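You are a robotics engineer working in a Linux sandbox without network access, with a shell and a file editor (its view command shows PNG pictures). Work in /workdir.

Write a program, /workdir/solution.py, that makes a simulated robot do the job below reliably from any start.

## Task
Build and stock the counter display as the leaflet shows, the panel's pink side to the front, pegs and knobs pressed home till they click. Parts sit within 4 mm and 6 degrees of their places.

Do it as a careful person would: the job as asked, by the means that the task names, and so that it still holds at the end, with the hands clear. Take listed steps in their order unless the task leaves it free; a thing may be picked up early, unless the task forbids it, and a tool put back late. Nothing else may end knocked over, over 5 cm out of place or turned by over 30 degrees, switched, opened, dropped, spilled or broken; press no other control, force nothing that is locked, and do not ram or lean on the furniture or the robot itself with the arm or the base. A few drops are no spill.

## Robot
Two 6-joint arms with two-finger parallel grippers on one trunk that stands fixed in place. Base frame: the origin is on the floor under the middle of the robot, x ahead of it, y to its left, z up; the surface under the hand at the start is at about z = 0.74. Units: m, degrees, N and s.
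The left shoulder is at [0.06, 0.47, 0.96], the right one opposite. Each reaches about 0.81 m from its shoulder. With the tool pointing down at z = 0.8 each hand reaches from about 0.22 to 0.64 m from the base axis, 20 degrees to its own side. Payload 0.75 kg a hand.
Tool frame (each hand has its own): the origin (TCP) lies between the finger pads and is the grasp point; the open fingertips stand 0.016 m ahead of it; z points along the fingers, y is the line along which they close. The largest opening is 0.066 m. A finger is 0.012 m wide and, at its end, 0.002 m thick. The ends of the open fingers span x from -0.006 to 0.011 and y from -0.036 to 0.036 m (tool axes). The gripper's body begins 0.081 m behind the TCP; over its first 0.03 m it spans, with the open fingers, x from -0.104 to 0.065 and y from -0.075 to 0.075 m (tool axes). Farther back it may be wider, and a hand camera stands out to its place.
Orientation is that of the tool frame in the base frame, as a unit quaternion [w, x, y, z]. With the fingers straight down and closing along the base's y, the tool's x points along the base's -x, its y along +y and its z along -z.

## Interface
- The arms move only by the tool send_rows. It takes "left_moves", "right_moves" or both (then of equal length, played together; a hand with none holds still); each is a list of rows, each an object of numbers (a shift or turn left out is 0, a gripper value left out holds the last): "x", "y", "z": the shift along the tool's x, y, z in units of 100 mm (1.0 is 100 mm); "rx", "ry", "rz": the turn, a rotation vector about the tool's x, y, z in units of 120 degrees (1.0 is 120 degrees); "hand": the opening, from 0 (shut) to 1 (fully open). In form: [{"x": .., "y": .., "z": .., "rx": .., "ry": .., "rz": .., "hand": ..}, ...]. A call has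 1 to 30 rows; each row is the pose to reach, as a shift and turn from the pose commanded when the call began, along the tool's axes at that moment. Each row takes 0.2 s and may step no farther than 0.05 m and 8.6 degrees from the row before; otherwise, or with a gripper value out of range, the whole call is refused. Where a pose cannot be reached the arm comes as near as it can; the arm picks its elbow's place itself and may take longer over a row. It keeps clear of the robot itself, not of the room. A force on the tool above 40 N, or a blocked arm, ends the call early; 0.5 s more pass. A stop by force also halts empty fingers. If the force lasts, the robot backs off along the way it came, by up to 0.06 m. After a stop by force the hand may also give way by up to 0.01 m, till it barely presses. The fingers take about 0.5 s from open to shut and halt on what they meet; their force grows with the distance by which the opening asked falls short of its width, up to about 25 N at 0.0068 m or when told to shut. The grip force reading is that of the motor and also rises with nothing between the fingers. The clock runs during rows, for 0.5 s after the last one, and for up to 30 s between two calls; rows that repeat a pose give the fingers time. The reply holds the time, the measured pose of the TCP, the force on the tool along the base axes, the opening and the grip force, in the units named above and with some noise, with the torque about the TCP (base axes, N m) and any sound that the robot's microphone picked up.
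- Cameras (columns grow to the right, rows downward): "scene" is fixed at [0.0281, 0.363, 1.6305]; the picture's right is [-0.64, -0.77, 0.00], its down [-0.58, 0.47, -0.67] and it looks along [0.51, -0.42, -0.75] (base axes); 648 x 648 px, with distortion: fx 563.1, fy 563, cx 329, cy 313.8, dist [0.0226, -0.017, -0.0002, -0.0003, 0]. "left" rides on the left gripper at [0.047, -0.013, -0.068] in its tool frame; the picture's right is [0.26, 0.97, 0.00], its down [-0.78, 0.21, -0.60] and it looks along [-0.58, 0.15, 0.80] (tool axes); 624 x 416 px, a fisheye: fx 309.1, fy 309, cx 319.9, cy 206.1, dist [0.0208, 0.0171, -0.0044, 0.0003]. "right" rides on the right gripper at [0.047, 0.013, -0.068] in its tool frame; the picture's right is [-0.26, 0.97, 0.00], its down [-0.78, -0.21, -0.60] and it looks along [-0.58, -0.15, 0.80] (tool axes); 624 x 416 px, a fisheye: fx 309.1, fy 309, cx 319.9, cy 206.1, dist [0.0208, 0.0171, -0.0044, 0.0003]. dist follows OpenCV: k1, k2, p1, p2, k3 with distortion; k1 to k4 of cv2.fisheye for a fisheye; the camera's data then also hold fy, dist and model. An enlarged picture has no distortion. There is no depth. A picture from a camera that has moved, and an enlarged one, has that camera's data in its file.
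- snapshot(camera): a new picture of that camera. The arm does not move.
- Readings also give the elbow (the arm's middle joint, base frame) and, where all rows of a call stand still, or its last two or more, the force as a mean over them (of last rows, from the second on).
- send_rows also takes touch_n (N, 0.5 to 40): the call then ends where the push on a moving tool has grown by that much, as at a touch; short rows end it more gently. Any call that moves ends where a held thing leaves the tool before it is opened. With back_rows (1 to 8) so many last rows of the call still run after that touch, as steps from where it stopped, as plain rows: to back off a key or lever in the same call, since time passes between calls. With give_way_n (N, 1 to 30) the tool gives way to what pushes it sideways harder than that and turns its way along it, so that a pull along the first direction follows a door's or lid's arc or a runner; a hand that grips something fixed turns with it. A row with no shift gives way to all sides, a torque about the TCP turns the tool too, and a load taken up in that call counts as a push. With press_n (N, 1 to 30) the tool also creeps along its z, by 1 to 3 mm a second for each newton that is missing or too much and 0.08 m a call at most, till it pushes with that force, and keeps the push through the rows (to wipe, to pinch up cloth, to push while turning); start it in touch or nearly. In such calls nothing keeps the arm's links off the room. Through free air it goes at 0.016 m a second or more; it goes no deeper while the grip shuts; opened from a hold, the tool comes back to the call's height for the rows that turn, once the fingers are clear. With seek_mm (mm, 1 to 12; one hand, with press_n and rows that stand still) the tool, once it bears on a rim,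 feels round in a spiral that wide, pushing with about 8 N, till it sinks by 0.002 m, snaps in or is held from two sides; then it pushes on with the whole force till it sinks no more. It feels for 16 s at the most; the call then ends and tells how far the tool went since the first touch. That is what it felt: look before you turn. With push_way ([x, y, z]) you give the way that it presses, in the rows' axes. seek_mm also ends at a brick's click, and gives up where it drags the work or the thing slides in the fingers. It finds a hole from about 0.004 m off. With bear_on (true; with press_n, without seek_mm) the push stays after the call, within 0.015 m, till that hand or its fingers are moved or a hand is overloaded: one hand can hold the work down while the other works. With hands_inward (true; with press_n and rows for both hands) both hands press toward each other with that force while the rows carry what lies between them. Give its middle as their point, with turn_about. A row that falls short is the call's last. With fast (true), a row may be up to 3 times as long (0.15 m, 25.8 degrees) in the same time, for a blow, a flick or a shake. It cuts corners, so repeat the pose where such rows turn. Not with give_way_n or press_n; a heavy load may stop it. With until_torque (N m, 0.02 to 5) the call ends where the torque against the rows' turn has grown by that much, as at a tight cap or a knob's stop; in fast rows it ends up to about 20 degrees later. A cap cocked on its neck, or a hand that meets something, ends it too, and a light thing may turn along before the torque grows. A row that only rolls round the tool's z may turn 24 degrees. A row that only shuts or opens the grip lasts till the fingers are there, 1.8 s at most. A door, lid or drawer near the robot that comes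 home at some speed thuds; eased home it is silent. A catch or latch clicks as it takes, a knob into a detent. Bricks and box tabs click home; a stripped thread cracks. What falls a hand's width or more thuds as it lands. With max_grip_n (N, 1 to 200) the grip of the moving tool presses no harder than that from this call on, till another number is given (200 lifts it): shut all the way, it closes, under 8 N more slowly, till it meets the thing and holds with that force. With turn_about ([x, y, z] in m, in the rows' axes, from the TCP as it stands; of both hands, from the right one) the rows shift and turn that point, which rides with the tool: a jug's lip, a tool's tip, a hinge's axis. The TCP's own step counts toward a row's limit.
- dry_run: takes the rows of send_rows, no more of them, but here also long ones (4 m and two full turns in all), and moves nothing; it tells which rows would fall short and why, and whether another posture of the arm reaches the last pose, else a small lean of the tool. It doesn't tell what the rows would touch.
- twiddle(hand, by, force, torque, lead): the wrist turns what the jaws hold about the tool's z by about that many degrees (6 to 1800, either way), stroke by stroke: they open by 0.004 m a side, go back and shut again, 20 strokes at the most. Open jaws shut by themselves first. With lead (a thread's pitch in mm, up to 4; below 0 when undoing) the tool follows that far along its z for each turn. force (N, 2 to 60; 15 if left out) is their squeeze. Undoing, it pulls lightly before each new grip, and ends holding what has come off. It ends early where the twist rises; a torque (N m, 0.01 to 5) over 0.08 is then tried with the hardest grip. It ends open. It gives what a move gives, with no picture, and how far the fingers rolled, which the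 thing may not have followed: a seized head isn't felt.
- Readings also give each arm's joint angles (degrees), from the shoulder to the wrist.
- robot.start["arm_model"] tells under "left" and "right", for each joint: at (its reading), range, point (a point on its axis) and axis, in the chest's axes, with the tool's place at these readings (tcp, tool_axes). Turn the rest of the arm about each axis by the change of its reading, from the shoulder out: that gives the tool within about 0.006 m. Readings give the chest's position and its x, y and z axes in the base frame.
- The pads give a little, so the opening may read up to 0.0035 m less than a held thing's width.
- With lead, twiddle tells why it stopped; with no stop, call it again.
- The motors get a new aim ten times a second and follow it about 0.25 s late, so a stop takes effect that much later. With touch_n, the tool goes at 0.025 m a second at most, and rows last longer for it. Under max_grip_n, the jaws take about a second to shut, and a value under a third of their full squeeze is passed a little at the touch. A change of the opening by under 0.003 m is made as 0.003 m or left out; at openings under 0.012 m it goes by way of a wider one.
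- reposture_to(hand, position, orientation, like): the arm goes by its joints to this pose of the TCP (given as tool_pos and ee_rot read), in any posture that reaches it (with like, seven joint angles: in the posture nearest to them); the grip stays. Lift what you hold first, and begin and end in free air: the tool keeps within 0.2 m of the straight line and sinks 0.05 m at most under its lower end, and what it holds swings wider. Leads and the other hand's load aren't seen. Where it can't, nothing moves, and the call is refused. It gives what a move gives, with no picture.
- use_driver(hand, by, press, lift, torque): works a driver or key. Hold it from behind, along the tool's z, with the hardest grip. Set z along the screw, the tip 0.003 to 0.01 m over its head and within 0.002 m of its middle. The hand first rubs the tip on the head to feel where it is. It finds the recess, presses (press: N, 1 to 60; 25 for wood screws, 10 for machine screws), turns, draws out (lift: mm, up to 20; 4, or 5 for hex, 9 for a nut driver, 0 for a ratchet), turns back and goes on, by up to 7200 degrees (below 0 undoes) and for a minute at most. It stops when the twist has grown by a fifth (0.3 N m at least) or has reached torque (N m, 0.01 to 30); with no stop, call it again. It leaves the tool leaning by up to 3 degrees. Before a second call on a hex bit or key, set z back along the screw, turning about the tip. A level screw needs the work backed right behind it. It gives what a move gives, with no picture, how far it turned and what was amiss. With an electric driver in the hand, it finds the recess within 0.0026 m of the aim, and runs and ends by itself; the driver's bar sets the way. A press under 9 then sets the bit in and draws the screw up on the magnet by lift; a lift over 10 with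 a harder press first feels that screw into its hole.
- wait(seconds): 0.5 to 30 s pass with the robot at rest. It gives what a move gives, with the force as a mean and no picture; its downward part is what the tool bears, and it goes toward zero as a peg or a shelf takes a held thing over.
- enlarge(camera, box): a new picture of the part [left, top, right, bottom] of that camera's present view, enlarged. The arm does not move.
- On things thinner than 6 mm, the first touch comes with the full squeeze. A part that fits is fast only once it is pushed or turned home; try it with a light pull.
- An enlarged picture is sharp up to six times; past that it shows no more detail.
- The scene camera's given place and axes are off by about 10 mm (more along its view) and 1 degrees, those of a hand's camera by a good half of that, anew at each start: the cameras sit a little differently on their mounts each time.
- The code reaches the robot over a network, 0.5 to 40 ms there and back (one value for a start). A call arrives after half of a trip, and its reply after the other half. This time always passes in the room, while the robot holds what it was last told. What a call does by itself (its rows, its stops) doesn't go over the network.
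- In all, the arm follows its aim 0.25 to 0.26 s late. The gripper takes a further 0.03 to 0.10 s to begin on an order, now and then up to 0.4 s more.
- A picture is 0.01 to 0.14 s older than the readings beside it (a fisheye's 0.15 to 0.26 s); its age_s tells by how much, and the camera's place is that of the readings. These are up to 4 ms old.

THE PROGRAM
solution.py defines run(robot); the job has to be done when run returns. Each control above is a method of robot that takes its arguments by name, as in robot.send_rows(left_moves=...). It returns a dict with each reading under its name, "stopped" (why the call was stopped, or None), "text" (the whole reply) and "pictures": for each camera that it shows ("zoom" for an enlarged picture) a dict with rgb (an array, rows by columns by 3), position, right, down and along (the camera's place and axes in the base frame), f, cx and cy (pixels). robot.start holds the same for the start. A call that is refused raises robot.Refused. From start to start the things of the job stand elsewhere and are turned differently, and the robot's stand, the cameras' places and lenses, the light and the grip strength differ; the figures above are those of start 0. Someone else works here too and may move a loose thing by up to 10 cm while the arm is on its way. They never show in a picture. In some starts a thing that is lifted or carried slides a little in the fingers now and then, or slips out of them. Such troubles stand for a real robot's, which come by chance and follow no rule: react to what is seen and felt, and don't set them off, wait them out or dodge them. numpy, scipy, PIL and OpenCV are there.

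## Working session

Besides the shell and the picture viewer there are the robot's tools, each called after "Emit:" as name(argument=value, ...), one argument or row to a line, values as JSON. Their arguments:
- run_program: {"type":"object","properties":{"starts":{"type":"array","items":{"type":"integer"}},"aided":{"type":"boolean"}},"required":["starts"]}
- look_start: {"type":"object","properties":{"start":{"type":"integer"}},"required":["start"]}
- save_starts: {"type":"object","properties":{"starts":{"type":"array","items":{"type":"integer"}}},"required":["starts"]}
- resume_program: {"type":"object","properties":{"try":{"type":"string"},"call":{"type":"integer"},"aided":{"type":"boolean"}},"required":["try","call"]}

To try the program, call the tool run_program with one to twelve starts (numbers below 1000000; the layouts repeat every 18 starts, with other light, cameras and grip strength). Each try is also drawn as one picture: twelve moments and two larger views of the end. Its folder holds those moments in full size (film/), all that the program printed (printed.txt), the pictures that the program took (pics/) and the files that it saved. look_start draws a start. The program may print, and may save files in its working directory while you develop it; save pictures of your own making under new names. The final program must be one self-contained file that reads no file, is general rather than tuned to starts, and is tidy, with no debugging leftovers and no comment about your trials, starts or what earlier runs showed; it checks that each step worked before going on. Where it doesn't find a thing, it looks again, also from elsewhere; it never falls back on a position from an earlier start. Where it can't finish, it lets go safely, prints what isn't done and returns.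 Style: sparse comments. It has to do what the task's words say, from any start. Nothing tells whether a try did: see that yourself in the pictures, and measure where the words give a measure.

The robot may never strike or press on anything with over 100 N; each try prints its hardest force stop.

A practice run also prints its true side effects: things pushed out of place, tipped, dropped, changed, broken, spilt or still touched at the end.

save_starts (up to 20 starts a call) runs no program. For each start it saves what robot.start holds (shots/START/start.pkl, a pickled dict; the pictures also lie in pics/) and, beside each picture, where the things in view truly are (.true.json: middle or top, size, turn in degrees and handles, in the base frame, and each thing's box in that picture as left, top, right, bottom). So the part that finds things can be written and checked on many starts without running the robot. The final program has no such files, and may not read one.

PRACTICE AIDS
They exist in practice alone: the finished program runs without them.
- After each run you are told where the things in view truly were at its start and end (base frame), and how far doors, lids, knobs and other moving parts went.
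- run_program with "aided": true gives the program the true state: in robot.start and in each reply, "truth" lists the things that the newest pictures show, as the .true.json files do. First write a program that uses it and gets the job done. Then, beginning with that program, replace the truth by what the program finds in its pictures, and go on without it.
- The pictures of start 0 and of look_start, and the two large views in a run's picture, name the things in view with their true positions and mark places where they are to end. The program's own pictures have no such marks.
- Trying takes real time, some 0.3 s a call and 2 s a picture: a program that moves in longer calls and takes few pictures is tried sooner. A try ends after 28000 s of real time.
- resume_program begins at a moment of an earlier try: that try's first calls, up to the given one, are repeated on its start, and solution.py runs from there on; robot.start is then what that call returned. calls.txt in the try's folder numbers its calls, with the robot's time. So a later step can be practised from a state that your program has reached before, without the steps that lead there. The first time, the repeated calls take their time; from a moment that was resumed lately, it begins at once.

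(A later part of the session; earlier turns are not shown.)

```bash
cd /workdir; cat src/06_motion.py src/07_looking.py
```

```text
# ---------------------------------------------------------------- moving

EFFORT = np.array([0.55, 0.5, 0.4, 0.2, 0.22, 0.14])  # metres of way that a radian of each joint counts for
HARDLY = np.array([0.02, 0.03, 0.04, 0.2, 0.08, 0.2]) * DEG
MARGIN = 0.022
PLATFORM_X, PLATFORM_Z = 0.185, 0.84


def eased(length):
    """Shares of a way that is `length` full steps long, slow at both ends."""
    steps = np.r_[0.5, np.ones(max(0, int(np.ceil(length - 1.45)))), 0.6, 0.27, 0.1]
    return np.cumsum(steps) / steps.sum()


def strides(poses, step, turn_step):
    """The length of each move between poses, in steps of the given sizes."""
    turns = norm(rotvec(np.swapaxes(poses[:-1, :3, :3], 1, 2) @ poses[1:, :3, :3]))
    return np.maximum(norm(np.diff(poses[:, :3, 3], axis=0)) / step, turns / turn_step)


class Mover:
    """Drives the arms and keeps them off what is known of the room."""

    def __init__(self, robot):
        self.robot = robot
        self.belief = Belief()
        self.left, self.right = self.arms = [Arm(self.belief, side, robot.start) for side in ("left", "right")]
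        self.things, self.fixtures = [], []
        self.heard = ""

    def other(self, arm):
        return self.right if arm is self.left else self.left

    # ------------------------------------------------------------ clearance

    def obstacles(self, skip=()):
        return [(body.shape, body.pose) for body in self.things + self.fixtures if body.known and body not in skip]

    def gaps(self, centres, radii, skip=(), arm=None, most=0.05, floor=TABLE):
        """For each set of spheres, its smallest gap to the room and to the given arm."""
        points = centres.reshape(-1, 3)
        sizes = np.broadcast_to(radii, centres.shape[:-1]).ravel()
        x, y, z = points.T
        gap = np.minimum(np.minimum(z - floor, np.maximum(x - PLATFORM_X, z - PLATFORM_Z)) - sizes, most)

        def within(low, high):
            near = np.flatnonzero((z < high[2] + sizes + most) & (z > low[2] - sizes - most))
            reach = (sizes[near] + most)[:, None]
            return near[((points[near] > low - reach) & (points[near] < high + reach)).all(1)]

        for shape, place in self.obstacles(skip):
            corners = apply(place, np.vstack([solid.corners for solid in shape.solids]))
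            near = within(corners.min(0), corners.max(0))
            if len(near):
                gap[near] = np.minimum(gap[near], shape.distance(apply(inv(place), points[near])) - sizes[near])
        if arm:
            theirs, their_radii = arm.beads(arm.joints)
            for part in np.array_split(np.arange(len(theirs)), [5, 13]):
                reach = their_radii[part, None]
                near = within((theirs[part] - reach).min(0), (theirs[part] + reach).max(0))
                if len(near):
                    apart = (cdist(points[near], theirs[part]) - their_radii[part]).min(1)
                    gap[near] = np.minimum(gap[near], apart - sizes[near] - 0.008)
        return gap.reshape(centres.shape[:-1]).min(-1)

    def clearance(self, arm, q, width=None, load=None, skip=(), alone=False):
        centres, radii = arm.beads(q, width, load)
        return self.gaps(centres, radii, [*skip, arm.load], None if alone else self.other(arm))

    def route(self, arm, goal, skip=()):
        """Corner points of a free way in joint space."""
        ends = np.array([arm.joints, goal])
        load = arm.load_beads()
        room = self.clearance(arm, ends, None, load, skip)
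        tools = arm.tool_at(ends)

        def reach(a, b):
            """How far the straight way from a to b is free."""
            q = np.linspace(a, b, int(norm((b - a) * EFFORT) / 0.012) + 2)
            gone = cdist(arm.tool_at(q)[:, :3, 3], tools[:, :3, 3])
            needed = np.minimum((room - 0.002 + 0.25 * gone).min(1), MARGIN)
            free = (leeway(q) > min(0, leeway(ends).min() - 0.01)) & (self.clearance(arm, q, None, load, skip) >= needed)
            return b if free.all() else q[max(0, int(0.8 * (free.argmin() - 1)))]

        def grow(tree, towards):
            nearest = tree[norm((np.array([way[-1] for way in tree]) - towards) * EFFORT).argmin()]
            tree.append(nearest + [reach(nearest[-1], towards)])
            return tree[-1]

        def length(way):
            return norm(np.diff(way, axis=0) * EFFORT).sum() + 0.05 * len(way)

        if reach(ends[0], goal) is goal:
            return [goal]
        trees, found = [[[ends[0]]], [[ends[1]]]], []
        for k in range(500):
            up, back, inward = RNG.uniform(0, (0.25, 0.1, 0.1)) * RNG.uniform(0.2, 1)
            tool = tools[k % 2]
            aside = shifted(tool, up * Z - back * tool[:3, 2] + inward * unit((arm.shoulder - tool[:3, 3]) * [1, 1, 0]))
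            drawn = ends[0] + RNG.uniform(0, 1, 6) * (ends[1] - ends[0]) + RNG.normal(size=6) * 0.3 - (0, 0.3, 0.1, 0, 0, 0)
            first = grow(trees[k % 2], arm.solve(aside)[0] if k < 8 or k % 6 < 2 else drawn)
            second = grow(trees[1 - k % 2], first[-1])
            if second[-1] is first[-1]:
                found.append((first + second[-2::-1])[::1 - 2 * (k % 2)])
            if found and k > 16:
                break
        else:
            raise Trouble(f"no free way for the {arm.side} arm")
        way = min(found, key=length)
        for _ in range(12 * len(way)):
            i, j = np.sort(RNG.choice(len(way) - 1, 2, replace=False)) if len(way) > 2 else (0, 0)
            a, b = (way[k] + share * (way[k + 1] - way[k]) for k, share in ((i, RNG.choice((0, 0, 0.5))), (j, RNG.choice((1, 1, 0.5)))))
            shorter = [corner for corner, _ in itertools.groupby(map(tuple, np.round(way[:i + 1] + [a, b] + way[j + 1:], 9)))]
            if length(shorter) < length(way) - 1e-6 and reach(a, b) is b:
                way = list(np.array(shorter))
        return way[1:]

    # ------------------------------------------------------------ commands

    def take(self, reply):
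        for arm in self.arms:
            before = arm.joints
            arm.read(reply)
            arm.wander(before)
        self.heard += reply["text"]

    def send(self, arm, commands, hand=None, **options):
        """Plays joint commands as rows. Returns whether they all ran."""
        poses = [arm.command]
        for goal in arm.flange(np.array(commands)):
            n = int(strides(np.array([poses[-1], goal]), 0.049, 8.4 * DEG)[0]) + 1
            poses += list(between(poses[-1], goal, np.arange(1, n + 1) / n))
        while len(poses) > 1:
            twists = np.array([offset(poses[0], goal) for goal in poses[1:31]])
            twists = twists[:np.argmax(np.r_[norm(twists[:, 3:]) > 160 * DEG, True])]
            rows = [dict(zip(("x", "y", "z", "rx", "ry", "rz"), map(float, np.r_[t[:3] * 10, t[3:] / (120 * DEG)])))
                    for t in twists]
            if hand is not None:
                rows[0]["hand"] = float(np.clip(hand / OPENING, 0, 1))
            reply = self.robot.send_rows(**{arm.side + "_moves": rows}, **options)
            self.take(reply)
            poses = poses[len(rows):]
            arm.command, arm.calls = poses[0], arm.calls + 1
            if reply["stopped"] or any(words in reply["text"] for words in ("stopped in row", "out of reach")):
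                arm.command, arm.calls = arm.flange(arm.rest(arm.joints)), np.inf
                return False
        return True

    def follow(self, arm, path, force=None, hand=None, rest=False):
        """Leads the joints along a path, ahead of their sag and friction."""
        path = np.array(path)
        start, way = arm.joints, np.zeros(6)
        commands = []
        forces = np.broadcast_to(np.zeros(3) if force is None else force, (len(path), np.shape(force)[-1] if np.ndim(force) else 3))
        for before, q, push in zip([start, *path], path, forces):
            way = np.where(abs(q - before) > 2e-5, np.sign(q - before), way)
            commands.append(arm.rest(q) + way * arm.play(q) + arm.give(q, push))
        done = self.send(arm, commands + commands[-1:] + [arm.rest(path[-1])] * rest, hand)
        if done and force is None:
            moved = abs(path[-1] - path[max(-len(path), -5)]) > 0.8 * DEG
            arm.drift = arm.drift + 0.4 * moved * np.clip(path[-1] - arm.joints, -0.6 * DEG, 0.6 * DEG)
        return done

    def resume(self, arm):
        """Makes the commanded pose known again."""
        goal = arm.flange(arm.rest(arm.joints) - arm.drift)
        x, y, z, w = Rotation.from_matrix(goal[:3, :3]).as_quat()
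        try:
            self.take(self.robot.reposture_to(hand=arm.side, position=goal[:3, 3].tolist(), orientation=[w, x, y, z],
                                              like=np.insert(arm.joints * arm.mirror / DEG, 2, 0).tolist()))
        except self.robot.Refused:
            return
        arm.command, arm.drift, arm.calls = goal, np.zeros(6), 0

    def travel(self, arm, goal, skip=(), pace=1.0, hand=None):
        """Goes round the obstacles to a pose or to joint angles."""
        if arm.calls > 15:
            self.resume(arm)
        if np.ndim(goal) == 2:
            goal, slack = arm.solve(goal)
            if slack < -0.03:
                raise Trouble(f"out of the {arm.side} arm's reach")
        path = [arm.joints]
        for corner in self.route(arm, goal, skip):
            poses = arm.flange(np.linspace(path[-1], corner, 20))
            length = max(19 * strides(poses, 0.043, 7.5 * DEG).max(), abs(corner - path[-1]).max() / (9 * DEG))
            path += list(path[-1] + eased(length / pace)[:, None] * (corner - path[-1]))
        if not self.follow(arm, path[1:], hand=None if arm.load else hand, rest=True):
            raise Trouble(f"the {arm.side} arm was stopped on its way")

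    def line(self, arm, goal, step=0.012, force=None):
        """Moves the tool straight to a true pose, with a force behind it if one is given."""
        start = arm.tool.pose
        length = strides(np.array([start, goal]), step, min(step / 0.18, 7 * DEG))[0]
        path, slack = arm.solve(between(start, goal, eased(length)))
        if slack[-1] < -0.12:
            raise Trouble(f"out of the {arm.side} arm's reach")
        return self.follow(arm, path, force)

    def ease(self, arm, goal, step=0.003, force=np.zeros(3), learn=0.15):
        """A short, exact move. Joints that hardly have to turn keep their command; the others' misses are noted."""
        start, q = arm.joints, arm.solve(goal)[0]
        way = np.sign(q - start) * (abs(q - start) > HARDLY)
        held = arm.refine(start, arm.command)
        first, last = (np.where(way, arm.rest(k) + way * arm.play(k) + arm.give(k, force), held) for k in (start, q))
        shares = eased(norm((goal - arm.tool.pose)[:3, 3]) / step)
        done = self.send(arm, first + shares[1:, None] * (last - first))
        miss = learn * abs(way) * np.clip(q - arm.joints, -0.5 * DEG, 0.5 * DEG)
        arm.drift, arm.stick = arm.drift + miss, np.clip(arm.stick + way * miss, -0.7 * FRICTION, FRICTION)
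        return done

    def settle(self, arm, goal, point=(0, 0, 0), tolerance=0.6 * MM, lean=0.7 * DEG, tries=8, loose=None):
        """Corrects the tool till a point of it is where `goal` has it; along `loose` it matters less."""
        stretch = np.eye(3) - (0 if loose is None else 0.7 * np.outer(loose, loose))
        for _ in range(tries):
            q, now = arm.joints, arm.tool.pose
            miss, tilt = stretch @ (apply(goal, point) - apply(now, point)), rotvec(goal[:3, :3] @ now[:3, :3].T)
            if norm(miss) < tolerance and norm(tilt) < lean:
                return True
            slope = arm.jacobian(arm.true(q), apply(now, point) - arm.errors[12:])
            weight = 0.6 * tolerance / lean
            rows = np.vstack([stretch @ slope[:3], weight * slope[3:]])
            wish = np.r_[miss, weight * tilt * (norm(tilt) > 0.6 * lean)]
            step = np.linalg.solve(rows.T @ rows + np.diag([1e-5, 1e-3, 1e-5, 2e-3, 2e-3, 1e-4]), rows.T @ wish)
            step *= abs(step) * norm(rows.T) > 0.25 * tolerance
            held = arm.refine(q, arm.command) - arm.rest(q)
            edge = np.sign(step) * arm.play(q)
            held = np.where((edge - held) * step > 0, held + 0.85 * (edge - held), held)
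            if not self.send(arm, [arm.rest(q) + held + step] * 2):
                break
        return False

    def grip(self, arm, width, force=None):
        options = {} if force is None else {"max_grip_n": force}
        self.send(arm, [arm.refine(arm.joints, arm.command)], width, **options)

    def relax(self, arm):
        """Takes the push off the tool."""
        self.send(arm, [arm.rest(arm.joints)] * 2)

    def park(self, arm):
        self.travel(arm, aim((0.27, 0.45 * arm.sign, 1.07), 0, 5 * DEG))

# ---------------------------------------------------------------- looking

FLOOR = variances(0.12, 0.08)
CELL = 0.004
MAP_X, MAP_Y = np.arange(0.16, 0.86, CELL), np.arange(-0.62, 0.56, CELL)


class Shot:
    """A view, with its camera and the arms as they stood."""

    def __init__(self, view, camera, arms):
        self.view, self.camera = view, camera
        self.stance = [(arm.joints, arm.width) for arm in arms]


def shadowed(points, eyes, centres, radii):
    """Whether any of the spheres lies between each point and its eye."""
    eyes = np.broadcast_to(eyes, points.shape)
    way, length = unit(points - eyes), norm(points - eyes)[:, None]
    reach = way @ centres.T - (way * eyes).sum(1)[:, None]
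    along = np.clip(reach, 0, length)
    return (cdist(eyes, centres, "sqeuclidean") - 2 * along * reach + along ** 2 < radii ** 2).any(1)


class Watcher(Mover):
    """Takes pictures and lets the belief learn from them."""

    def __init__(self, robot):
        super().__init__(robot)
        pictures = robot.start["pictures"]
        self.scene = Body(self.belief, "scene")
        self.scene.put(camera_pose(pictures["scene"]), variances(np.array([8, 8, 16]), 0.8))
        self.lenses = {name: View(picture) for name, picture in pictures.items()}
        self.gains = {name: 1.0 for name in pictures}

    def owner(self, camera):
        return next((arm for arm in self.arms if arm.camera is camera), None)

    def picture(self, camera, target=None, radius=None):
        """A new picture, enlarged round a point of the room if one is given."""
        lens, zoom = self.lenses[camera.name], None
        if target is not None:
            seen = apply(inv(camera.pose), target)
            half = max(lens.width / 12, lens.focal[0] * radius / norm(seen))
            if half < 0.42 * lens.height:
                middle = np.clip(lens.project(seen), half, [lens.width - half, lens.height - half])
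                zoom = [int(v) for v in (*(middle - half), *(middle + half))]
        reply = self.robot.enlarge(camera=camera.name, box=zoom) if zoom else self.robot.snapshot(camera=camera.name)
        picture = next(iter(reply["pictures"].values()))
        arm = self.owner(camera)
        if arm:
            arm.joints = arm.refine(arm.joints, camera_pose(picture) @ inv(arm.mount))
        return picture

    def shoot(self, camera, target=None, radius=None):
        return Shot(View(self.picture(camera, target, radius), self.gains[camera.name]), camera, self.arms)

    def balance(self, camera, pictures):
        """Sets a camera's colour gains so that the table has its usual colour."""
        colours = []
        for picture in pictures:
            view = View(picture)
            pixels = view.project(apply(inv(camera_pose(picture)), grid(MAP_X[20:130:2], MAP_Y[40:250:2], [TABLE])))
            column, row = pixels[view.shows(pixels)].astype(int).T
            seen = view.rgb[row, column]
            colours.append(seen[(seen[:, 1] > 1.04 * seen[:, 0]) & (seen[:, 1] > 0.27) & (seen[:, 1] < 0.93)])
        colours = np.concatenate(colours)
        if len(colours) > 50:
            tint = TABLE_COLOUR / np.median(colours / colours[:, 1:2], 0)
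            self.gains[camera.name] = tint * 0.55 / np.median(colours[:, 1])

    def recall(self, stance):
        for arm, (joints, width) in zip(self.arms, stance):
            before, arm.joints, arm.width = arm.joints, joints, width
            arm.wander(before)

    def blinds(self, camera):
        """The robot's spheres that can stand before a camera."""
        spheres = []
        for arm in self.arms:
            centres, radii = arm.beads(arm.joints)
            part = slice(13, 13 + 2 * len(FINGER)) if arm.camera is camera else slice(None)
            spheres.append(np.column_stack([centres, radii + 0.0008])[part])
        return np.vstack(spheres)

    def covered(self, points, eyes, spheres, skip=()):
        hidden = shadowed(points, eyes, spheres[:, :3], spheres[:, 3]) | (points[:, 2] < TABLE - 0.002)
        for shape, place in self.obstacles(skip):
            back = inv(place)
            for solid in shape.solids:
                hidden |= solid.blocks(apply(back, points), apply(back, eyes))
        return hidden

    def study(self, shot, body, least=0.5):
        """Fits a body to a shot; learns from it if the picture bears out enough of the body's edges.
        Returns that share and the number of those edge points, or None if the body is out of sight."""
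        camera = shot.camera.pose
        rows, spheres = body.slope_from(shot.camera), self.blinds(shot.camera)
        distance = max(0.05, body.shape.distance(apply(inv(body.pose), camera[None, :3, 3]))[0])
        view = shot.view.reduced(body.shape.roughness * shot.view.focal[0] / distance)
        blur = 0.5 * distance / view.focal[0] / MM
        floor = FLOOR + variances(blur, blur * MM / body.shape.radius() / DEG)
        found = match(view, body.shape, inv(camera) @ body.pose, rows @ self.belief.cov @ rows.T + floor,
                      lambda points: self.covered(apply(camera, points), camera[:3, 3], spheres, [body]))
        if found is None:
            return None
        if found[2] >= least:
            self.belief.learn(rows, found[0], found[1], floor)
        return found[2], found[3]

    def look(self, camera, bodies, target=None, radius=None):
        shot = self.shoot(camera, target, radius)
        return [self.study(shot, body) for body in bodies if body.known]

    def calibrate(self, arm, shot):
        """Finds where a hand's camera sits, from its view of the fingers."""
        arm.tool.shape = fingers_shape(arm.width)
        rows = arm.tool.slope_from(arm.camera)
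        found = match(shot.view, arm.tool.shape, inv(arm.camera.local), rows @ self.belief.cov @ rows.T + FLOOR,
                      lambda points: np.zeros(len(points), bool))
        if found and found[2] > 0.75:
            self.belief.learn(rows, found[0], found[1], FLOOR / 4)
            return True
        return False

    def vantage(self, arm, points, rate, near=0.13, far=0.28, skip=(), ahead=()):
        """Joints from which an arm's camera sees the points; rate scores the directions towards it.
        They keep clear of the other arm, also at the joints that lie ahead of that."""
        points = np.reshape(points, (-1, 3))
        count = 6000
        ways, reach = unit(RNG.normal(size=(count, 3)) + 0.4 * Z), RNG.uniform(near, far, count)
        eyes = points.mean(0) + ways * reach[:, None]
        gaze = frame(arm.camera.local[:3, 3], (-0.36, 0.12 * arm.sign, 0.92), Y)
        q, slack = arm.solve(frame(eyes, -ways, RNG.normal(size=(count, 3))) @ inv(gaze))
        score = rate(ways) - 2.0 * reach - 0.5 * norm((q - arm.joints) * EFFORT)
        order = np.argsort(-score)
        order = order[(slack[order] > 0.08) & np.isfinite(score[order])][:400]
        other = self.other(arm)
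        spheres = np.column_stack(other.beads(other.joints))
        ends = (points + 0.004 * ways[order, None]).reshape(-1, 3)
        hidden = self.covered(ends, np.repeat(eyes[order], len(points), 0), spheres, skip).reshape(-1, len(points)).mean(1)
        now, room = other.joints, np.inf
        for other.joints in (*ahead, now):
            room = np.minimum(room, self.clearance(arm, q[order], None, arm.load_beads()))
        score = np.where(room > MARGIN, score[order] - 3 * hidden + 20 * room, -np.inf)
        if not len(order) or np.isinf(score.max()):
            raise Trouble(f"the {arm.side} hand finds no place to look from")
        return q[order[score.argmax()]]

    # ------------------------------------------------------------ searching

    def chart(self, shots, colour, *heights):
        """How well the shots agree that each place of the table has a colour at all the given heights."""
        total, count = np.zeros((2, len(heights), len(MAP_X), len(MAP_Y)), np.float32)
        for k, height in enumerate(heights):
            for shot in shots:
                view = shot.view
                pixels = view.project(apply(inv(shot.place), grid(MAP_X, MAP_Y, [height]))).reshape(len(MAP_X), -1, 2)
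                weight = view.shows(pixels) * view.sample(shot.clear, pixels)
                total[k] += weight * np.log(0.1 + 0.9 * view.sample(view.like(colour), pixels))
                count[k] += weight
        agreed = (np.exp(total / np.maximum(count, 1e-6)) - 0.1) / 0.9
        return (np.clip(agreed, 0, 1) * np.clip(count - 0.5, 0, 1)).prod(0) ** (1 / len(heights))

    def frame_shots(self, shots):
        """Notes for each shot where its camera was, and where the robot did not hide the room."""
        now = Shot(None, None, self.arms).stance
        for shot in shots:
            self.recall(shot.stance)
            shot.place, shot.clear = shot.camera.pose, np.ones(shot.view.rgb.shape[:2], np.float32)
            spheres = self.blinds(shot.camera)
            centres = apply(inv(shot.place), spheres[:, :3])
            rims = centres[:, None] + (1.15 * spheres[:, 3] + 0.002)[:, None, None] * \
                np.array([ring_of(unit(centre), 10) for centre in centres])
            for rim in shot.view.project(rims[(rims[..., 2] > 0.002).all(1)]):
                cv2.fillConvexPoly(shot.clear, np.clip(rim, -9999, 9999).astype(np.int32), 0)
        self.recall(now)


def spots(chart, length, width=None, rim=8.0, most=1, row=(0,)):
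    """The best places (score, x, y, yaw) on a chart for a rectangle, for several of them side by side
    in a row, or for a disc if it has no width."""
    half = int((length / 2 + max(row) + 2 * rim) * MM / CELL)
    points = grid(*[np.arange(-half, half + 1)] * 2) * CELL / MM
    yaws = np.arange(0, 180, min(15.0, 450 / (length / 2 + max(row)))) * DEG if width else np.zeros(1)
    scores = []
    for yaw in yaws:
        turned = points @ spin(2, yaw)[:2, :2]
        outside = np.min([(abs(turned - [0, side]) - [length / 2, width / 2]).max(1) for side in row], 0) \
            if width else norm(points) - length / 2
        inner, outer = np.clip(0.5 - outside / 4, 0, 1), (outside > rim / 2) & (outside < 1.5 * rim)
        kernel = (inner / inner.sum() - outer / outer.sum()).reshape(2 * half + 1, -1).astype(np.float32)
        scores.append(cv2.filter2D(chart, -1, kernel, borderType=cv2.BORDER_CONSTANT))
    best, turned = np.max(scores, 0), yaws[np.argmax(scores, 0)]
    found = []
    for _ in range(most):
        i, j = np.unravel_index(best.argmax(), best.shape)
        found.append((best[i, j], MAP_X[i], MAP_Y[j], turned[i, j]))
        cv2.circle(best, (int(j), int(i)), int(max(20, 0.6 * (width or length)) * MM / CELL), -1, -1)
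    return found
```

```bash
cd /workdir; cat src/08_finding.py dev/harness.py dev/lib.py dev/log.py dev/dry.py dev/d9.py dev/t1.py lg
```

```text
# ---------------------------------------------------------------- finding the parts

SURVEY = np.array([[10, 23, 61, -2, 102, -70], [52, 20, 54, -26, 103, -56], [35, 26, 55, 25, 103, 20],
                   [37, 35, 34, 24, 100, 64], [42, 25, 55, 4, 76, 121]]) * DEG
CARD_ORDER = ("red", "yellow", "blue", "purple")  # left to right, as on the leaflet
TUB_ORDER = ("black", "orange", "green")


def standing(x, y, z, yaw):
    return pose((x, y, z), spin(2, yaw))


def facing(x, y, yaw):
    """Of yaw and its opposite, the one that turns a thing's front to the robot."""
    return yaw + np.pi * (heading(yaw + np.pi / 2) @ (x, y, 0) < 0)


def level(shift, yaw, lean=0.1, height=0.2):
    """The covariance of a thing that stands on a known surface."""
    return variances(np.array([shift, shift, height]), np.array([lean, lean, yaw]))


class Finder(Watcher):
    """Finds the parts on the table."""

    def __init__(self, robot):
        super().__init__(robot)

        def part(name, shape):
            self.things.append(Body(self.belief, name, shape))
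            return self.things[-1]

        self.base, self.panel, self.header = (part(name, shape()) for name, shape in (
            ("base", base_shape), ("panel", panel_shape), ("header", header_shape)))
        self.posts = [part("post", post_shape()) for _ in range(2)]
        self.pegs = [part("peg", peg_shape()) for _ in range(4)]
        self.cards = [part(colour + " card", card_shape(colour)) for colour in CARD_ORDER]
        self.knobs = [part("knob", knob_shape()) for _ in range(2)]
        self.tubs = [part(colour + " tub", tub_shape(colour)) for colour in TUB_ORDER]
        self.rest_noted = False

    def review(self, body, shots, least=0.5):
        """Fits a body to earlier shots. Returns how many edge points bear it out, and what share they are."""
        now, good, total = Shot(None, None, self.arms).stance, 0.0, 1e-6
        for shot in shots:
            self.recall(shot.stance)
            found = self.study(shot, body, least)
            if found:
                good, total = good + found[1] * (found[0] >= least), total + found[1] / max(found[0], 0.05)
        self.recall(now)
        return good, good / total

    def identify(self, bodies, guesses, cov, shots, least=0.5):
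        """Keeps the guess at the bodies' poses that the shots bear out best, if any is good enough."""
        before = self.belief.save()
        best = (0.0, before)
        for guess in guesses:
            for body, place in zip(bodies, guess):
                body.put(place, cov)
            ahead = sorted(shots, key=lambda shot: -apply(inv(shot.place), guess[0][:3, 3])[2] /
                           norm(shot.place[:3, 3] - guess[0][:3, 3]) ** 1.5)
            good, share = np.mean([self.review(body, ahead, least) for body in bodies], 0)
            if good * share > best[0] and share > 0.7 * least:
                best = (good * share, self.belief.save())
            self.belief.restore(before)
        self.belief.restore(best[1])
        return best[0] > 0

    def vacant(self, height, margin=0.004):
        """The places of a chart that nothing known takes up."""
        points = grid(MAP_X, MAP_Y, [height])[:, None]
        return (self.gaps(points, 0.0) > margin).reshape(len(MAP_X), -1)

    def fix(self, name, shape, place, beside):
        """Notes a fixture, whose place is as well known as that of a part beside it."""
        body = next((body for body in self.fixtures if body.name == name), None)
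        if not body:
            body = Body(self.belief, name, shape)
            self.fixtures.append(body)
        body.put(standing(*place[:2, 3], TABLE, bearing(place[:3, 0])), np.zeros((6, 6)), beside)
        body.attach(None)

    def find_base(self, shots):
        height = TABLE + BASE_HEIGHT * MM
        for _, x, y, yaw in spots(self.chart(shots, "white", height), 330, 150, 20, 3):
            if self.identify([self.base], [[standing(x, y, height, yaw + half)] for half in (0, np.pi)],
                             level(20, 5), shots, 0.65):
                return

    def find_sheets(self, shots):
        _, x, y, yaw = spots(self.chart(shots, "pink", 0.80, 0.865), 273, 30, 16)[0]
        guess, rack = standing(x, y, 0.876, facing(x, y, yaw)), rack_shape(146, 39, 18)
        self.fix("sheet rack", rack, guess @ pose(-0.015 * Y), None)
        if self.identify([self.panel], [[guess]], level(10, 2, 2.0, 1.5), shots):
            foot = self.panel.pose @ pose(-PANEL_HEIGHT * MM * Z)
            self.fix("sheet rack", rack, foot @ pose(-0.026 * Y), self.panel)
            beside = standing(*apply(foot, -0.053 * Y)[:2], 0.794, bearing(foot[:3, 0]))
            if self.identify([self.header], [[beside]], level(5, 1, 2.0, 1.5), shots, 0.4):
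                self.fix("sheet rack", rack, self.header.pose @ pose(0.026 * Y), self.header)

    def find_posts(self, shots):
        ends = np.array(spots(self.chart(shots, "wood", 0.84, 0.89, 0.94), 22, most=2))[:, 1:3]
        yaw = bearing(ends[1] - ends[0]) + np.pi / 2
        guesses = [[standing(x, y, 0.955, yaw + half) @ pose(-4 * MM * X) for x, y in ends] for half in (0, np.pi)]
        if self.identify(self.posts, guesses, level(4, 4, 0.7, 1.0), shots):
            self.fix("post rack", rack_shape(56, 21, 30), standing(*ends.mean(0), 0, yaw + np.pi / 2), self.posts[0])

    def find_cards(self, shots):
        found = np.array([spots(self.chart(shots, card.shape.colour, 0.775, 0.815), 48, 8)[0] for card in self.cards])
        middle, square = found[:, 1:3].mean(0), cv2.minAreaRect(found[:, 1:3].astype(np.float32))[2] * DEG
        yaw = max((square, square + np.pi / 2), key=lambda yaw: np.cos(2 * (found[:, 3] - yaw)).sum())
        yaw = facing(*middle, yaw)
        if self.identify(self.cards, [[standing(x, y, 0.8105, yaw) for _, x, y, _ in found]], level(2, 2, 1.5, 1.0), shots):
            self.fix("card rack", rack_shape(76, 46, 13), standing(*middle, 0, yaw), self.cards[0])

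    def find_pegs(self, shots):
        chart = self.chart(shots, "steel", 0.761) * self.vacant(0.765, 0.01)
        row = np.array([-69, -23, 23, 69])
        _, x, y, yaw = spots(chart, 52, 10, row=row)[0]
        places = (x, y, 0.7605) + row[:, None] * MM * heading(yaw + np.pi / 2)
        guesses = [[frame(place, heading(yaw + half), Z) @ pose(0.023 * Z) for place in places] for half in (0, np.pi)]
        if self.identify(self.pegs, guesses, variances(np.array([2.5, 0.7, 3]), np.array([1.5, 3, 0])), shots):
            self.fix("peg rack", rack_shape(84, 13, 16), standing(x, y, 0, yaw + np.pi / 2), self.pegs[0])

    def find_rest(self, shots):
        """Notes the low rack that may be empty, and the leaflet."""
        self.rest_noted = True
        score, x, y, yaw = spots(self.chart(shots, "wood", 0.748) * self.vacant(0.747, 0.006), 88, 32)[0]
        if score > 0.35:
            self.fix("knob rack", rack_shape(45, 16, 8), standing(x, y, 0, yaw), self.base)
        paper = cv2.blur(self.chart(shots, "white", 0.745) * self.vacant(0.765, 0.02), (3, 3)) > 0.45
        outlines = cv2.findContours(paper.astype(np.uint8), cv2.RETR_EXTERNAL, cv2.CHAIN_APPROX_SIMPLE)[0]
        if outlines:
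            hull = cv2.approxPolyDP(cv2.convexHull(max(outlines, key=cv2.contourArea)), 2, True)[:, 0]
            hull = np.column_stack([MAP_X[hull[:, 1]], MAP_Y[hull[:, 0]]])
            a, b = max(zip(hull, np.roll(hull, 1, 0)),
                       key=lambda ends: np.ptp(ends, 0)[1] * (np.mean(ends, 0)[0] < hull[:, 0].max() - 0.02))
            half = norm(b - a) / 2 / MM + 10
            board = [(u, v, z) for u in (-half, half + 80) for v, z in ((0, 0), (80, 300), (200, 0))]
            middle = (a + b) / 2
            self.fix("leaflet", Shape("white").block(board, False),
                     standing(*middle, 0, facing(*middle, bearing(b - a))), self.base)

    def find_knob(self, knob, shots):
        chart = self.chart(shots, "pink", 0.755) * self.vacant(0.76)
        for score, x, y, _ in spots(chart, 26, most=3):
            if score > 0.2 and self.identify([knob], [[pose((x, y, 0.754))]], variances(3, 0), shots):
                return

    def find_tub(self, tub, shots):
        chart = self.chart(shots, tub.shape.colour, 0.782) * self.vacant(0.77)
        for score, x, y, _ in spots(chart, 42, most=4):
            if score > 0.08 and self.identify([tub], [[pose((x, y, 0.782))]], level(3, 0, 0.3, 0.5), shots):
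                return

    def find_all(self, shots):
        searches = [([self.base], self.find_base), ([self.panel, self.header], self.find_sheets),
                    (self.posts, self.find_posts), (self.cards, self.find_cards), (self.pegs, self.find_pegs)]
        for bodies, find in searches:
            if not all(body.known for body in bodies):
                self.frame_shots(shots)
                find(shots)
        if len(self.fixtures) == 4 and not self.rest_noted:
            self.find_rest(shots)
        for bodies, find in ((self.tubs, self.find_tub), (self.knobs, self.find_knob)):
            for body in bodies:
                if not body.known:
                    find(body, shots)

    def survey(self):
        """Looks over the whole table with both hands, and again from other places for what is missing."""
        shots = []
        for attempt in range(3):
            pictures = []
            for arm in self.arms:
                self.park(self.other(arm))
                for joints in SURVEY:
                    joints = (joints + attempt * RNG.uniform(-1, 1, 6) * [0.12, 0, 0, 0.15, 0, 0.3]) * arm.mirror
                    raised = joints - np.arange(attempt, 12)[:, None] * (0, 0.05, 0, 0, 0, 0)
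                    self.travel(arm, raised[np.argmax(self.clearance(arm, raised, OPENING) > MARGIN)], hand=OPENING)
                    pictures.append((arm, self.picture(arm.camera), Shot(None, arm.camera, self.arms)))
                self.balance(arm.camera, [picture for owner, picture, _ in pictures if owner is arm])
            self.park(self.right)
            for arm, picture, shot in pictures:
                shot.view, arm.width = View(picture, self.gains[arm.side]), shot.stance[arm is self.right][1]
                self.calibrate(arm, shot)
                shots.append(shot)
            self.find_all(shots)
            if all(body.known for body in self.things):
                return
        raise Trouble("not found: " + ", ".join(body.name for body in self.things if not body.known))

    def search(self, body):
        """Looks for a part round the place where it was last, then over the whole table."""
        last, body.known, body.parent = np.r_[body.position[:2], TABLE + 0.02], False, None
        arm = self.left if (last[1] > -0.05 or self.right.load) and not self.left.load else self.right
        self.park(self.other(arm))
        shots = []
        for side in unit(heading(bearing(arm.shoulder - last) + np.array([0, 1.4, -1.4, 2.6])) + 1.5 * Z):
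            self.travel(arm, self.vantage(arm, last, lambda ways: 6 * ways @ side, 0.2, 0.32), hand=OPENING)
            shots.append(self.shoot(arm.camera))
            if len(shots) > 2:
                self.frame_shots(shots)
                self.find_all(shots)
            if body.known:
                return
        self.survey()
from lib import *
import lib,os,traceback
from log import Logged
def fmt(v,k=1): return '['+' '.join('%.*f'%(k,x) for x in np.ravel(v))+']'
def twist(t): return fmt(t[:3]/MM)+fmt(t[3:]/DEG)
lib.fmt=fmt;lib.twist=twist
def dev(cls):
    class Dev(cls):
        quiet=False
        def identify(s,*a,**k):
            s.quiet=True
            try: return cls.identify(s,*a,**k)
            finally: s.quiet=False
        def study(s,shot,body,least=.5):
            if s.quiet: return cls.study(s,shot,body,least)
            before=inv(shot.camera.pose)@body.pose;got=[];old=lib.match
            def spy(*a):
                r=old(*a);got.append(r);return r
            lib.match=spy
            try: r=cls.study(s,shot,body,least)
            finally: lib.match=old
            n=s.robot.n+s.robot.before;os.makedirs('ov',exist_ok=True)
            if not hasattr(shot,'im'): shot.im=(np.clip(shot.view.rgb,0,1)[...,::-1]**.8*255).astype(np.uint8).copy();shot.name='ov/%04d_%03d_%s.jpg'%(n,len(os.listdir('ov')),shot.camera.name[0])
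            if got and got[0]:
                sg=got[0][5];k=shot.view.focal[0]/sg.view.focal[0]
                for u,g in zip((sg.pixels+.5)*k-.5,sg.good):
                    cv2.circle(shot.im,(int(round(u[0])),int(round(u[1]))),1,(0,255,0) if g>.4 else (0,0,255),-1)
                s.robot.note('   see',shot.name[3:-4],body.name,'%.2f %d'%r,twist(got[0][4]))
            else: s.robot.note('   see',shot.name[3:-4],body.name,'out of sight')
            cv2.imwrite(shot.name,shot.im,[cv2.IMWRITE_JPEG_QUALITY,92]);return r
    return Dev
def checkpoint(job,name):
    r=job.robot;job.robot=None;c=job.__class__;job.__class__=Finder
    for k,v in job.lenses.items():
        v.rgb=v.hsv=v.likeness=v.colour=None
    with open(name+'.pkl','wb') as f: pickle.dump((job,r.n+r.before),f)
    job.robot=r;job.__class__=c;print('CHECKPOINT',name,r.n+r.before);r.note('CHECKPOINT',name,r.n+r.before)
def reshape(job):
    fresh={'base':base_shape,'panel':panel_shape,'header':header_shape,'post':post_shape,'peg':peg_shape,'knob':knob_shape}
    for b in job.things:
        kind=b.name.split()[-1]
        b.shape=fresh[kind]() if kind in fresh else (card_shape if kind=='card' else tub_shape)(b.name.split()[0]);b.beads=b.shape.beads()
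    for a in job.arms:
        a.palm=palm_beads(a.sign)
        for k,v in (('stick',np.zeros(6)),('way_out',None),('opening',.04),('held_width',a.width)):
            if not hasattr(a,k): setattr(a,k,v)
    for b,n in zip(job.fixtures,('sheet rack','post rack','card rack','peg rack','knob rack')):
        if b.name=='rack': b.name=n
    if job.panel.parent is None and job.panel.position[0]>.7 and abs(job.panel.pose[0,2]+.03)>.03:
        h=job.header.pose;job.panel.put(standing(*apply(h,(0,.053,0))[:2],h[2,3]-.05,bearing(h[:3,0]))@turn(2*DEG*X)@pose(.132*Z),level(1,.3,.5,.5),job.header);job.panel.attach(None)
    if hasattr(job,'prepare'): job.prepare()
def begin(robot,cls,resume=None):
    robot=Logged(robot);lib.print=robot.note;cls=dev(cls)
    if resume is None: return cls(robot)
    job,n=pickle.load(open('/workdir/runs/'+resume+'.pkl','rb'));job.__class__=cls;job.robot=robot;robot.before=n;robot.n=0
    reshape(job);return job
def where(job,bodies=None):
    print(' '.join('%s%s'%(b.name[:5],np.round(b.position,3).tolist()) for b in bodies or job.things).replace(', ',','))
def gather(job,arm,target,dirs,radii,bodies,out,near=.11,far=.2):
    for d in dirs:
        d=unit(d)
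        try: job.watch(arm,[target],lambda ways:8*ways@d,near,far)
        except Trouble as e: print(e);continue
        for r in radii:
            p=job.picture(arm.camera,None if r is None else target,r)
            out.append((p,job.gains[arm.side],[inv(arm.camera.pose)@b.pose for b in bodies],arm.camera.pose))
    return out

def which(robot,names):
    """the checkpoint whose joints are those of this start"""
    def far(n):
        job=pickle.load(open('/workdir/runs/'+n+'.pkl','rb'))[0]
        return sum(abs(np.delete(robot.start[a.side+'_joint angles'],2)*DEG*a.mirror-a.joints).sum() for a in job.arms)
    return min(names,key=far)
def steps(job,todo):
    for name,f,*a in todo:
        job.robot.note('STEP',name,'t=%s'%job.robot.last.get('t'))
        try: job.persist(f,*a)
        except Exception:
            job.robot.note(traceback.format_exc());print('FAILED',name,traceback.format_exc().splitlines()[-1]);return False
        checkpoint(job,name)
    return True
lib.TRIES=2
import glob,pickle,sys,time,json
sys.path.insert(0,'/workdir')
for _f in sorted(glob.glob('/workdir/src/*.py')): exec(compile(open(_f).read(),_f,'exec'))
np.set_printoptions(precision=4,suppress=True,linewidth=170)
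from mont import mont
def campose(p):
    u,_,v=np.linalg.svd(np.column_stack([p['right'],p['down'],p['along']]));return pose(p['position'],u@v)
def overlay(view,sights,sc=1):
    im=cv2.resize((np.clip(view.rgb,0,1)[...,::-1]*255).astype(np.uint8),None,fx=sc,fy=sc,interpolation=cv2.INTER_CUBIC)
    for s in sights:
        g=getattr(s,'good',np.ones(len(s.pixels)))
        for u,k in zip(s.pixels,g):
            x,y=np.round((u+.5)*sc-.5).astype(int)
            if 0<=x<im.shape[1]-1 and 0<=y<im.shape[0]-1: im[y:y+1+(sc>1),x:x+1+(sc>1)]=(0,255,0) if k>.4 else (0,0,255)
    return im
def refine(builder,p0,sd,groups,iters=8,reach=(6,4,3,3,2,2,2,2),verbose=True):
    """groups: dict(place,spread,shots=[(view,pre,arg,hidden)]); builder(p,arg)->list of (shape,local pose)"""
    names=list(p0);p=np.array([p0[k] for k in names],float);pi=p.copy();n=len(p);sd=np.array([sd.get(k,sd['*']) for k in names])
    for g in groups: g.setdefault('tw',np.zeros(6))
    for it in range(iters):
        rc=reach[min(it,len(reach)-1)];cache={}
        def built(arg):
            if arg not in cache: cache[arg]=[builder(dict(zip(names,p+(1e-3*np.eye(n)[k] if k>=0 else 0))),arg) for k in range(-1,n)]
            return cache[arg]
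        N=n+6*len(groups);H=np.zeros((N,N));b=np.zeros(N);H[:n,:n]=np.diag(1/sd**2);b[:n]=(pi-p)/sd**2;rs=[]
        for gi,g in enumerate(groups):
            sl=np.r_[np.arange(n),n+6*gi+np.arange(6)];Pi=np.linalg.inv(g['spread']);H[np.ix_(sl[n:],sl[n:])]+=Pi;b[sl[n:]]-=Pi@g['tw'];g['sights']=[];g['res']=[]
            for view,pre,arg,hidden in g['shots']:
                B=built(arg);ss=[]
                for j,(sh,loc) in enumerate(B[0]):
                    place=pre@g['place']@nudge(g['tw'])@loc
                    def hid(pts):
                        h=hidden(pts)
                        for k,(s2,l2) in enumerate(B[0]):
                            if k!=j:
                                I=inv(pre@g['place']@nudge(g['tw'])@l2)
                                for so in s2.solids: h|=so.blocks(apply(I,pts),I[:3,3])
                        return h
                    s=Sight(view,sh,place,hid)
                    if len(s.pixels)<8: continue
                    f,c=s.measure(rc);eye=inv(place)[:3,3];base=s.marks[:,0];Jp=np.zeros((len(f),n))
                    for k in range(n):
                        s2,l2=B[k+1][j];m=s2.outline(eye)[0]
                        if len(m)!=len(sh.outline(eye)[0]): continue
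                        d=(apply(inv(loc)@l2,m[s.index,0])-base)/1e-3
                        if abs(d).max()>.02: continue
                        Jp[:,k]=(s.across[:,:3]*d).sum(1)
                    A=np.column_stack([Jp,s.across@adjoint(inv(loc))])
                    _,gr,cn=np.unique(s.groups,return_inverse=True,return_counts=True)
                    w=c/(1+(f/(rc*.4))**2)**1.5/(.35**2*(1+cn[gr]/4))
                    H[np.ix_(sl,sl)]+=A.T@(A*w[:,None]);b[sl]+=A.T@(w*f);s.good=np.minimum(2*c,1)*(abs(f)<1);ss.append(s);rs.append(f[c>.4]);g['res'].append(f[c>.4])
                g['sights'].append(ss)
        d=np.linalg.solve(H,b);p+=d[:n]
        for gi,g in enumerate(groups): g['tw']=g['tw']+d[n+6*gi:n+6*gi+6];g['H']=H[n+6*gi:n+6*gi+6,n+6*gi:n+6*gi+6]
        r=np.concatenate(rs)
        if verbose: print(it,'med|r| %.3f in1 %.2f'%(np.median(abs(r)),(abs(r)<1).mean()),len(r))
    C=np.linalg.inv(H)
    print(' '.join('%s=%.2f(%.2f)'%(k,v,np.sqrt(C[i,i])) for i,(k,v) in enumerate(zip(names,p))))
    return dict(zip(names,p))
nothing=lambda pts:np.zeros(len(pts),bool)
def qpose(r,side): q=r[side+'_ee_rot'];return pose(r[side+'_tool_pos'],Rotation.from_quat([q[1],q[2],q[3],q[0]]).as_matrix())
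def gain_of(ps):
    c=[]
    for p in ps:
        v=View(p);g=np.stack(np.meshgrid(np.arange(.3,.7,.01),np.arange(-.5,.4,.01),[.74]),-1).reshape(-1,3)
        u=v.project(apply(inv(campose(p)),g));u=u[v.shows(u)].astype(int);k=v.rgb[u[:,1],u[:,0]];k=k[(k[:,1]>k[:,0]*1.05)&(k[:,1]>.2)];c.append(k/k[:,1:2])
    return TABLE_COLOUR/np.median(np.concatenate(c),0)
def rectify(view,place,us,vs,sc,step=10,gam=1,lab=1):
    """place: plane frame in camera; picture of the plane (u right, v up), mm"""
    U,V=np.meshgrid(np.arange(us[0],us[1],1/sc),np.arange(vs[1],vs[0],-1/sc))
    px=view.project(apply(place,np.stack([U,V,0*U],-1)*MM)).astype(np.float32)
    im=(255*np.clip(cv2.remap(view.rgb,px[...,0],px[...,1],cv2.INTER_CUBIC),0,1)[...,::-1]**gam).astype(np.uint8).copy();g=im.copy()
    for u in range(-(-us[0]//step)*step,us[1],step):
        x=int((u-us[0])*sc);cv2.line(g,(x,0),(x,9999),(255,255,0) if u else (0,0,255),1)
        if u%(step*lab)==0: cv2.putText(im,str(u),(x+1,10),0,.35,(0,255,255));cv2.putText(g,str(u),(x+1,10),0,.35,(0,255,255))
    for v in range(-(-vs[0]//step)*step,vs[1],step):
        y=int((vs[1]-v)*sc);cv2.line(g,(0,y),(9999,y),(255,255,0) if v else (0,0,255),1)
        if v%(step*lab)==0: cv2.putText(im,str(v),(1,y-1),0,.35,(0,255,255));cv2.putText(g,str(v),(1,y-1),0,.35,(0,255,255))
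    return cv2.addWeighted(im,.7,g,.3,0)
import time,pickle
class Logged:
    """dev wrapper: writes every reply's unusual lines to log.txt"""
    def __init__(s,robot,name='log.txt'):
        s.r=robot;s.start=robot.start;s.Refused=robot.Refused;s.f=open(name,'w');s.n=0;s.before=0;s.last=robot.start
    def note(s,*a): print(*a,file=s.f,flush=True)
    def __getattr__(s,k):
        fn=getattr(s.r,k)
        def call(**kw):
            try: r=fn(**kw)
            except s.Refused as e:
                s.note('   REFUSED',k,e);raise
            s.n+=1
            if 'left_tool_pos' in r: s.last=r
            usual=('t:','left_','right_','chest ','left joints allow','right joints allow')
            odd=[l for l in r.get('text','').splitlines() if l.strip() and not l.startswith(usual)] if k not in('snapshot','enlarge') else []
            d={a:(len(b) if a.endswith('moves') else b) for a,b in kw.items() if a not in('position','orientation','like')}
            side=[x for x in('left','right') if x+'_moves' in kw or kw.get('hand')==x]
            rd=' '.join(f"{r[x+'_tool_pos']} F{r.get(x+'_mean force',r[x+'_wrist_force'])} w{r[x+'_grip_width']} g{r[x+'_grasp_force']}" for x in side if x+'_tool_pos' in r)
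            s.note(f'#{s.n+s.before}',k,d,rd,*odd)
            return r
        return call
from d9 import *
from harness import fmt,twist,reshape,where
import traceback,lib
def dry(cls):
    class Dry(cls):
        rows=0;calls=0;pics=0;worst=9
        def send(s,arm,commands,hand=None,**o):
            s.calls+=1;s.rows+=len(commands)
            if hand is not None: arm.width=hand if hand>0 else getattr(s,'_thick',.01)
            return True
        def follow(s,arm,path,*a,**k):
            cls.follow(s,arm,path,*a,**k);arm.drift*=0;arm.joints=np.array(path[-1]);arm.command=arm.flange(arm.rest(arm.joints));return True
        def ease(s,arm,goal,*a,**k): arm.joints=arm.solve(goal)[0];s.calls+=1;return True
        def resume(s,arm): arm.calls=0
        def settle(s,arm,goal,*a,**k): arm.joints=arm.solve(goal)[0];return True
        def shoot(s,camera,target=None,radius=None): s.pics+=1;return Shot(None,camera,s.arms)
        def study(s,shot,body,least=.5): return .9,100
        def clasp(s,arm,body,grasp,thickness,*a,**k): s._thick=thickness;return cls.clasp(s,arm,body,grasp,thickness,*a,**k)
    return Dry
def dry_world(k,cls):
    w=world(k,dry(cls));reshape(w);lib.print=lambda *a,**k:None
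    for a in w.arms: a.joints=a.solve(aim((0.27,0.45*a.sign,1.07),0,5*DEG))[0]
    return w
def cp(name,cls):
    job,n=pickle.load(open('/workdir/runs/'+name+'.pkl','rb'));job.__class__=dry(cls);reshape(job)
    lib.print=lambda *a,**k:print(*a) if str(a[0]).startswith(('GRASP','no ','the ')) else None
    return job
from d8 import *
def synth(k,cls):
    """world 16 (for 16) or 1 with the loose things put where layout k has them"""
    w=world(16 if k==16 else 1,cls);T=truth(k)
    for t in T:
        if t['name']=='display base': w.base.local=standing(*t['centre'][:2],.774,t['yaw']*DEG)
    for b in w.tubs:
        for t in T:
            if 'tub' in t['name'] and b.name.split()[0] in t['name']: b.local=pose(np.add(t['centre'],[0,0,.021]))
    ks=[t for t in T if 'knob' in t['name']]
    for b,t in zip(w.knobs,ks): b.local=pose(t['centre'])
    w.fixtures[-1].local=w.fixtures[-1].local.copy();w.fixtures[-1].local[0,3]=.78
    return w
if __name__=='__main__':
  ims=[]
  for k in range(18):
    w=synth(k,Dragger);im,P=plan_view(w,330);T=truth(k)
    st=w.base_way(.4)
    print(k,np.round(w.base_state()/[1,1,DEG],2),[(t['centre'][:2],t['tilt']) for t in T if 'knob' in t['name']],st and [(a.side[0],np.round(apply(g,TIP)[:2]*1e3).tolist(),round(np.arccos(-g[2,2])/DEG),len(way)-1) for a,g,wd,way in st])
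    for i,(a,g,wd,way) in enumerate(st or []):
        col=[(255,0,0),(0,160,0),(0,0,255),(200,200,0)][i%4]
        for s in way[1::2]: cv2.polylines(im,[P(apply(base_pose(s),np.array([[-165,-75,0],[165,-75,0],[165,75,0],[-165,75,0]])*MM))],True,col,1)
        cv2.polylines(im,[P((base_pose(way)@g)[:,:3,3])],False,col,3)
    ims.append(im)
  mont(ims,'/workdir/v/a.png',4,1)
from dry import *
for name in ('020_start3/base','020_start6/base','020_start9/base'):
    w=cp(name,Builder);w.posts.sort(key=lambda p:-p.position[1])
    for f,*a in ((w.stand_post,w.posts[1],1),(w.stand_post,w.posts[0],-1),(w.slide_sheet,w.panel,0,132),(w.slide_sheet,w.header,132,50)):
        t0=time.time()
        try: f(*a);print('    ',fmt(w.left.joints/DEG,0),fmt(w.right.camera.position,2),round(time.time()-t0,1))
        except Trouble as e: print(e);break
#!/bin/bash
# lg run [from] [n]
cat /workdir/runs/$1*/log.txt | sed 's/send_rows //; s/_moves//; s/stops so far: [0-9]*, the hardest at [0-9]* N//; s/(the readings are from after the stop); the commanded pose is now the measured one//; s/np.float32//g' | grep -v "snapshot\|enlarge" | cut -c1-230
```

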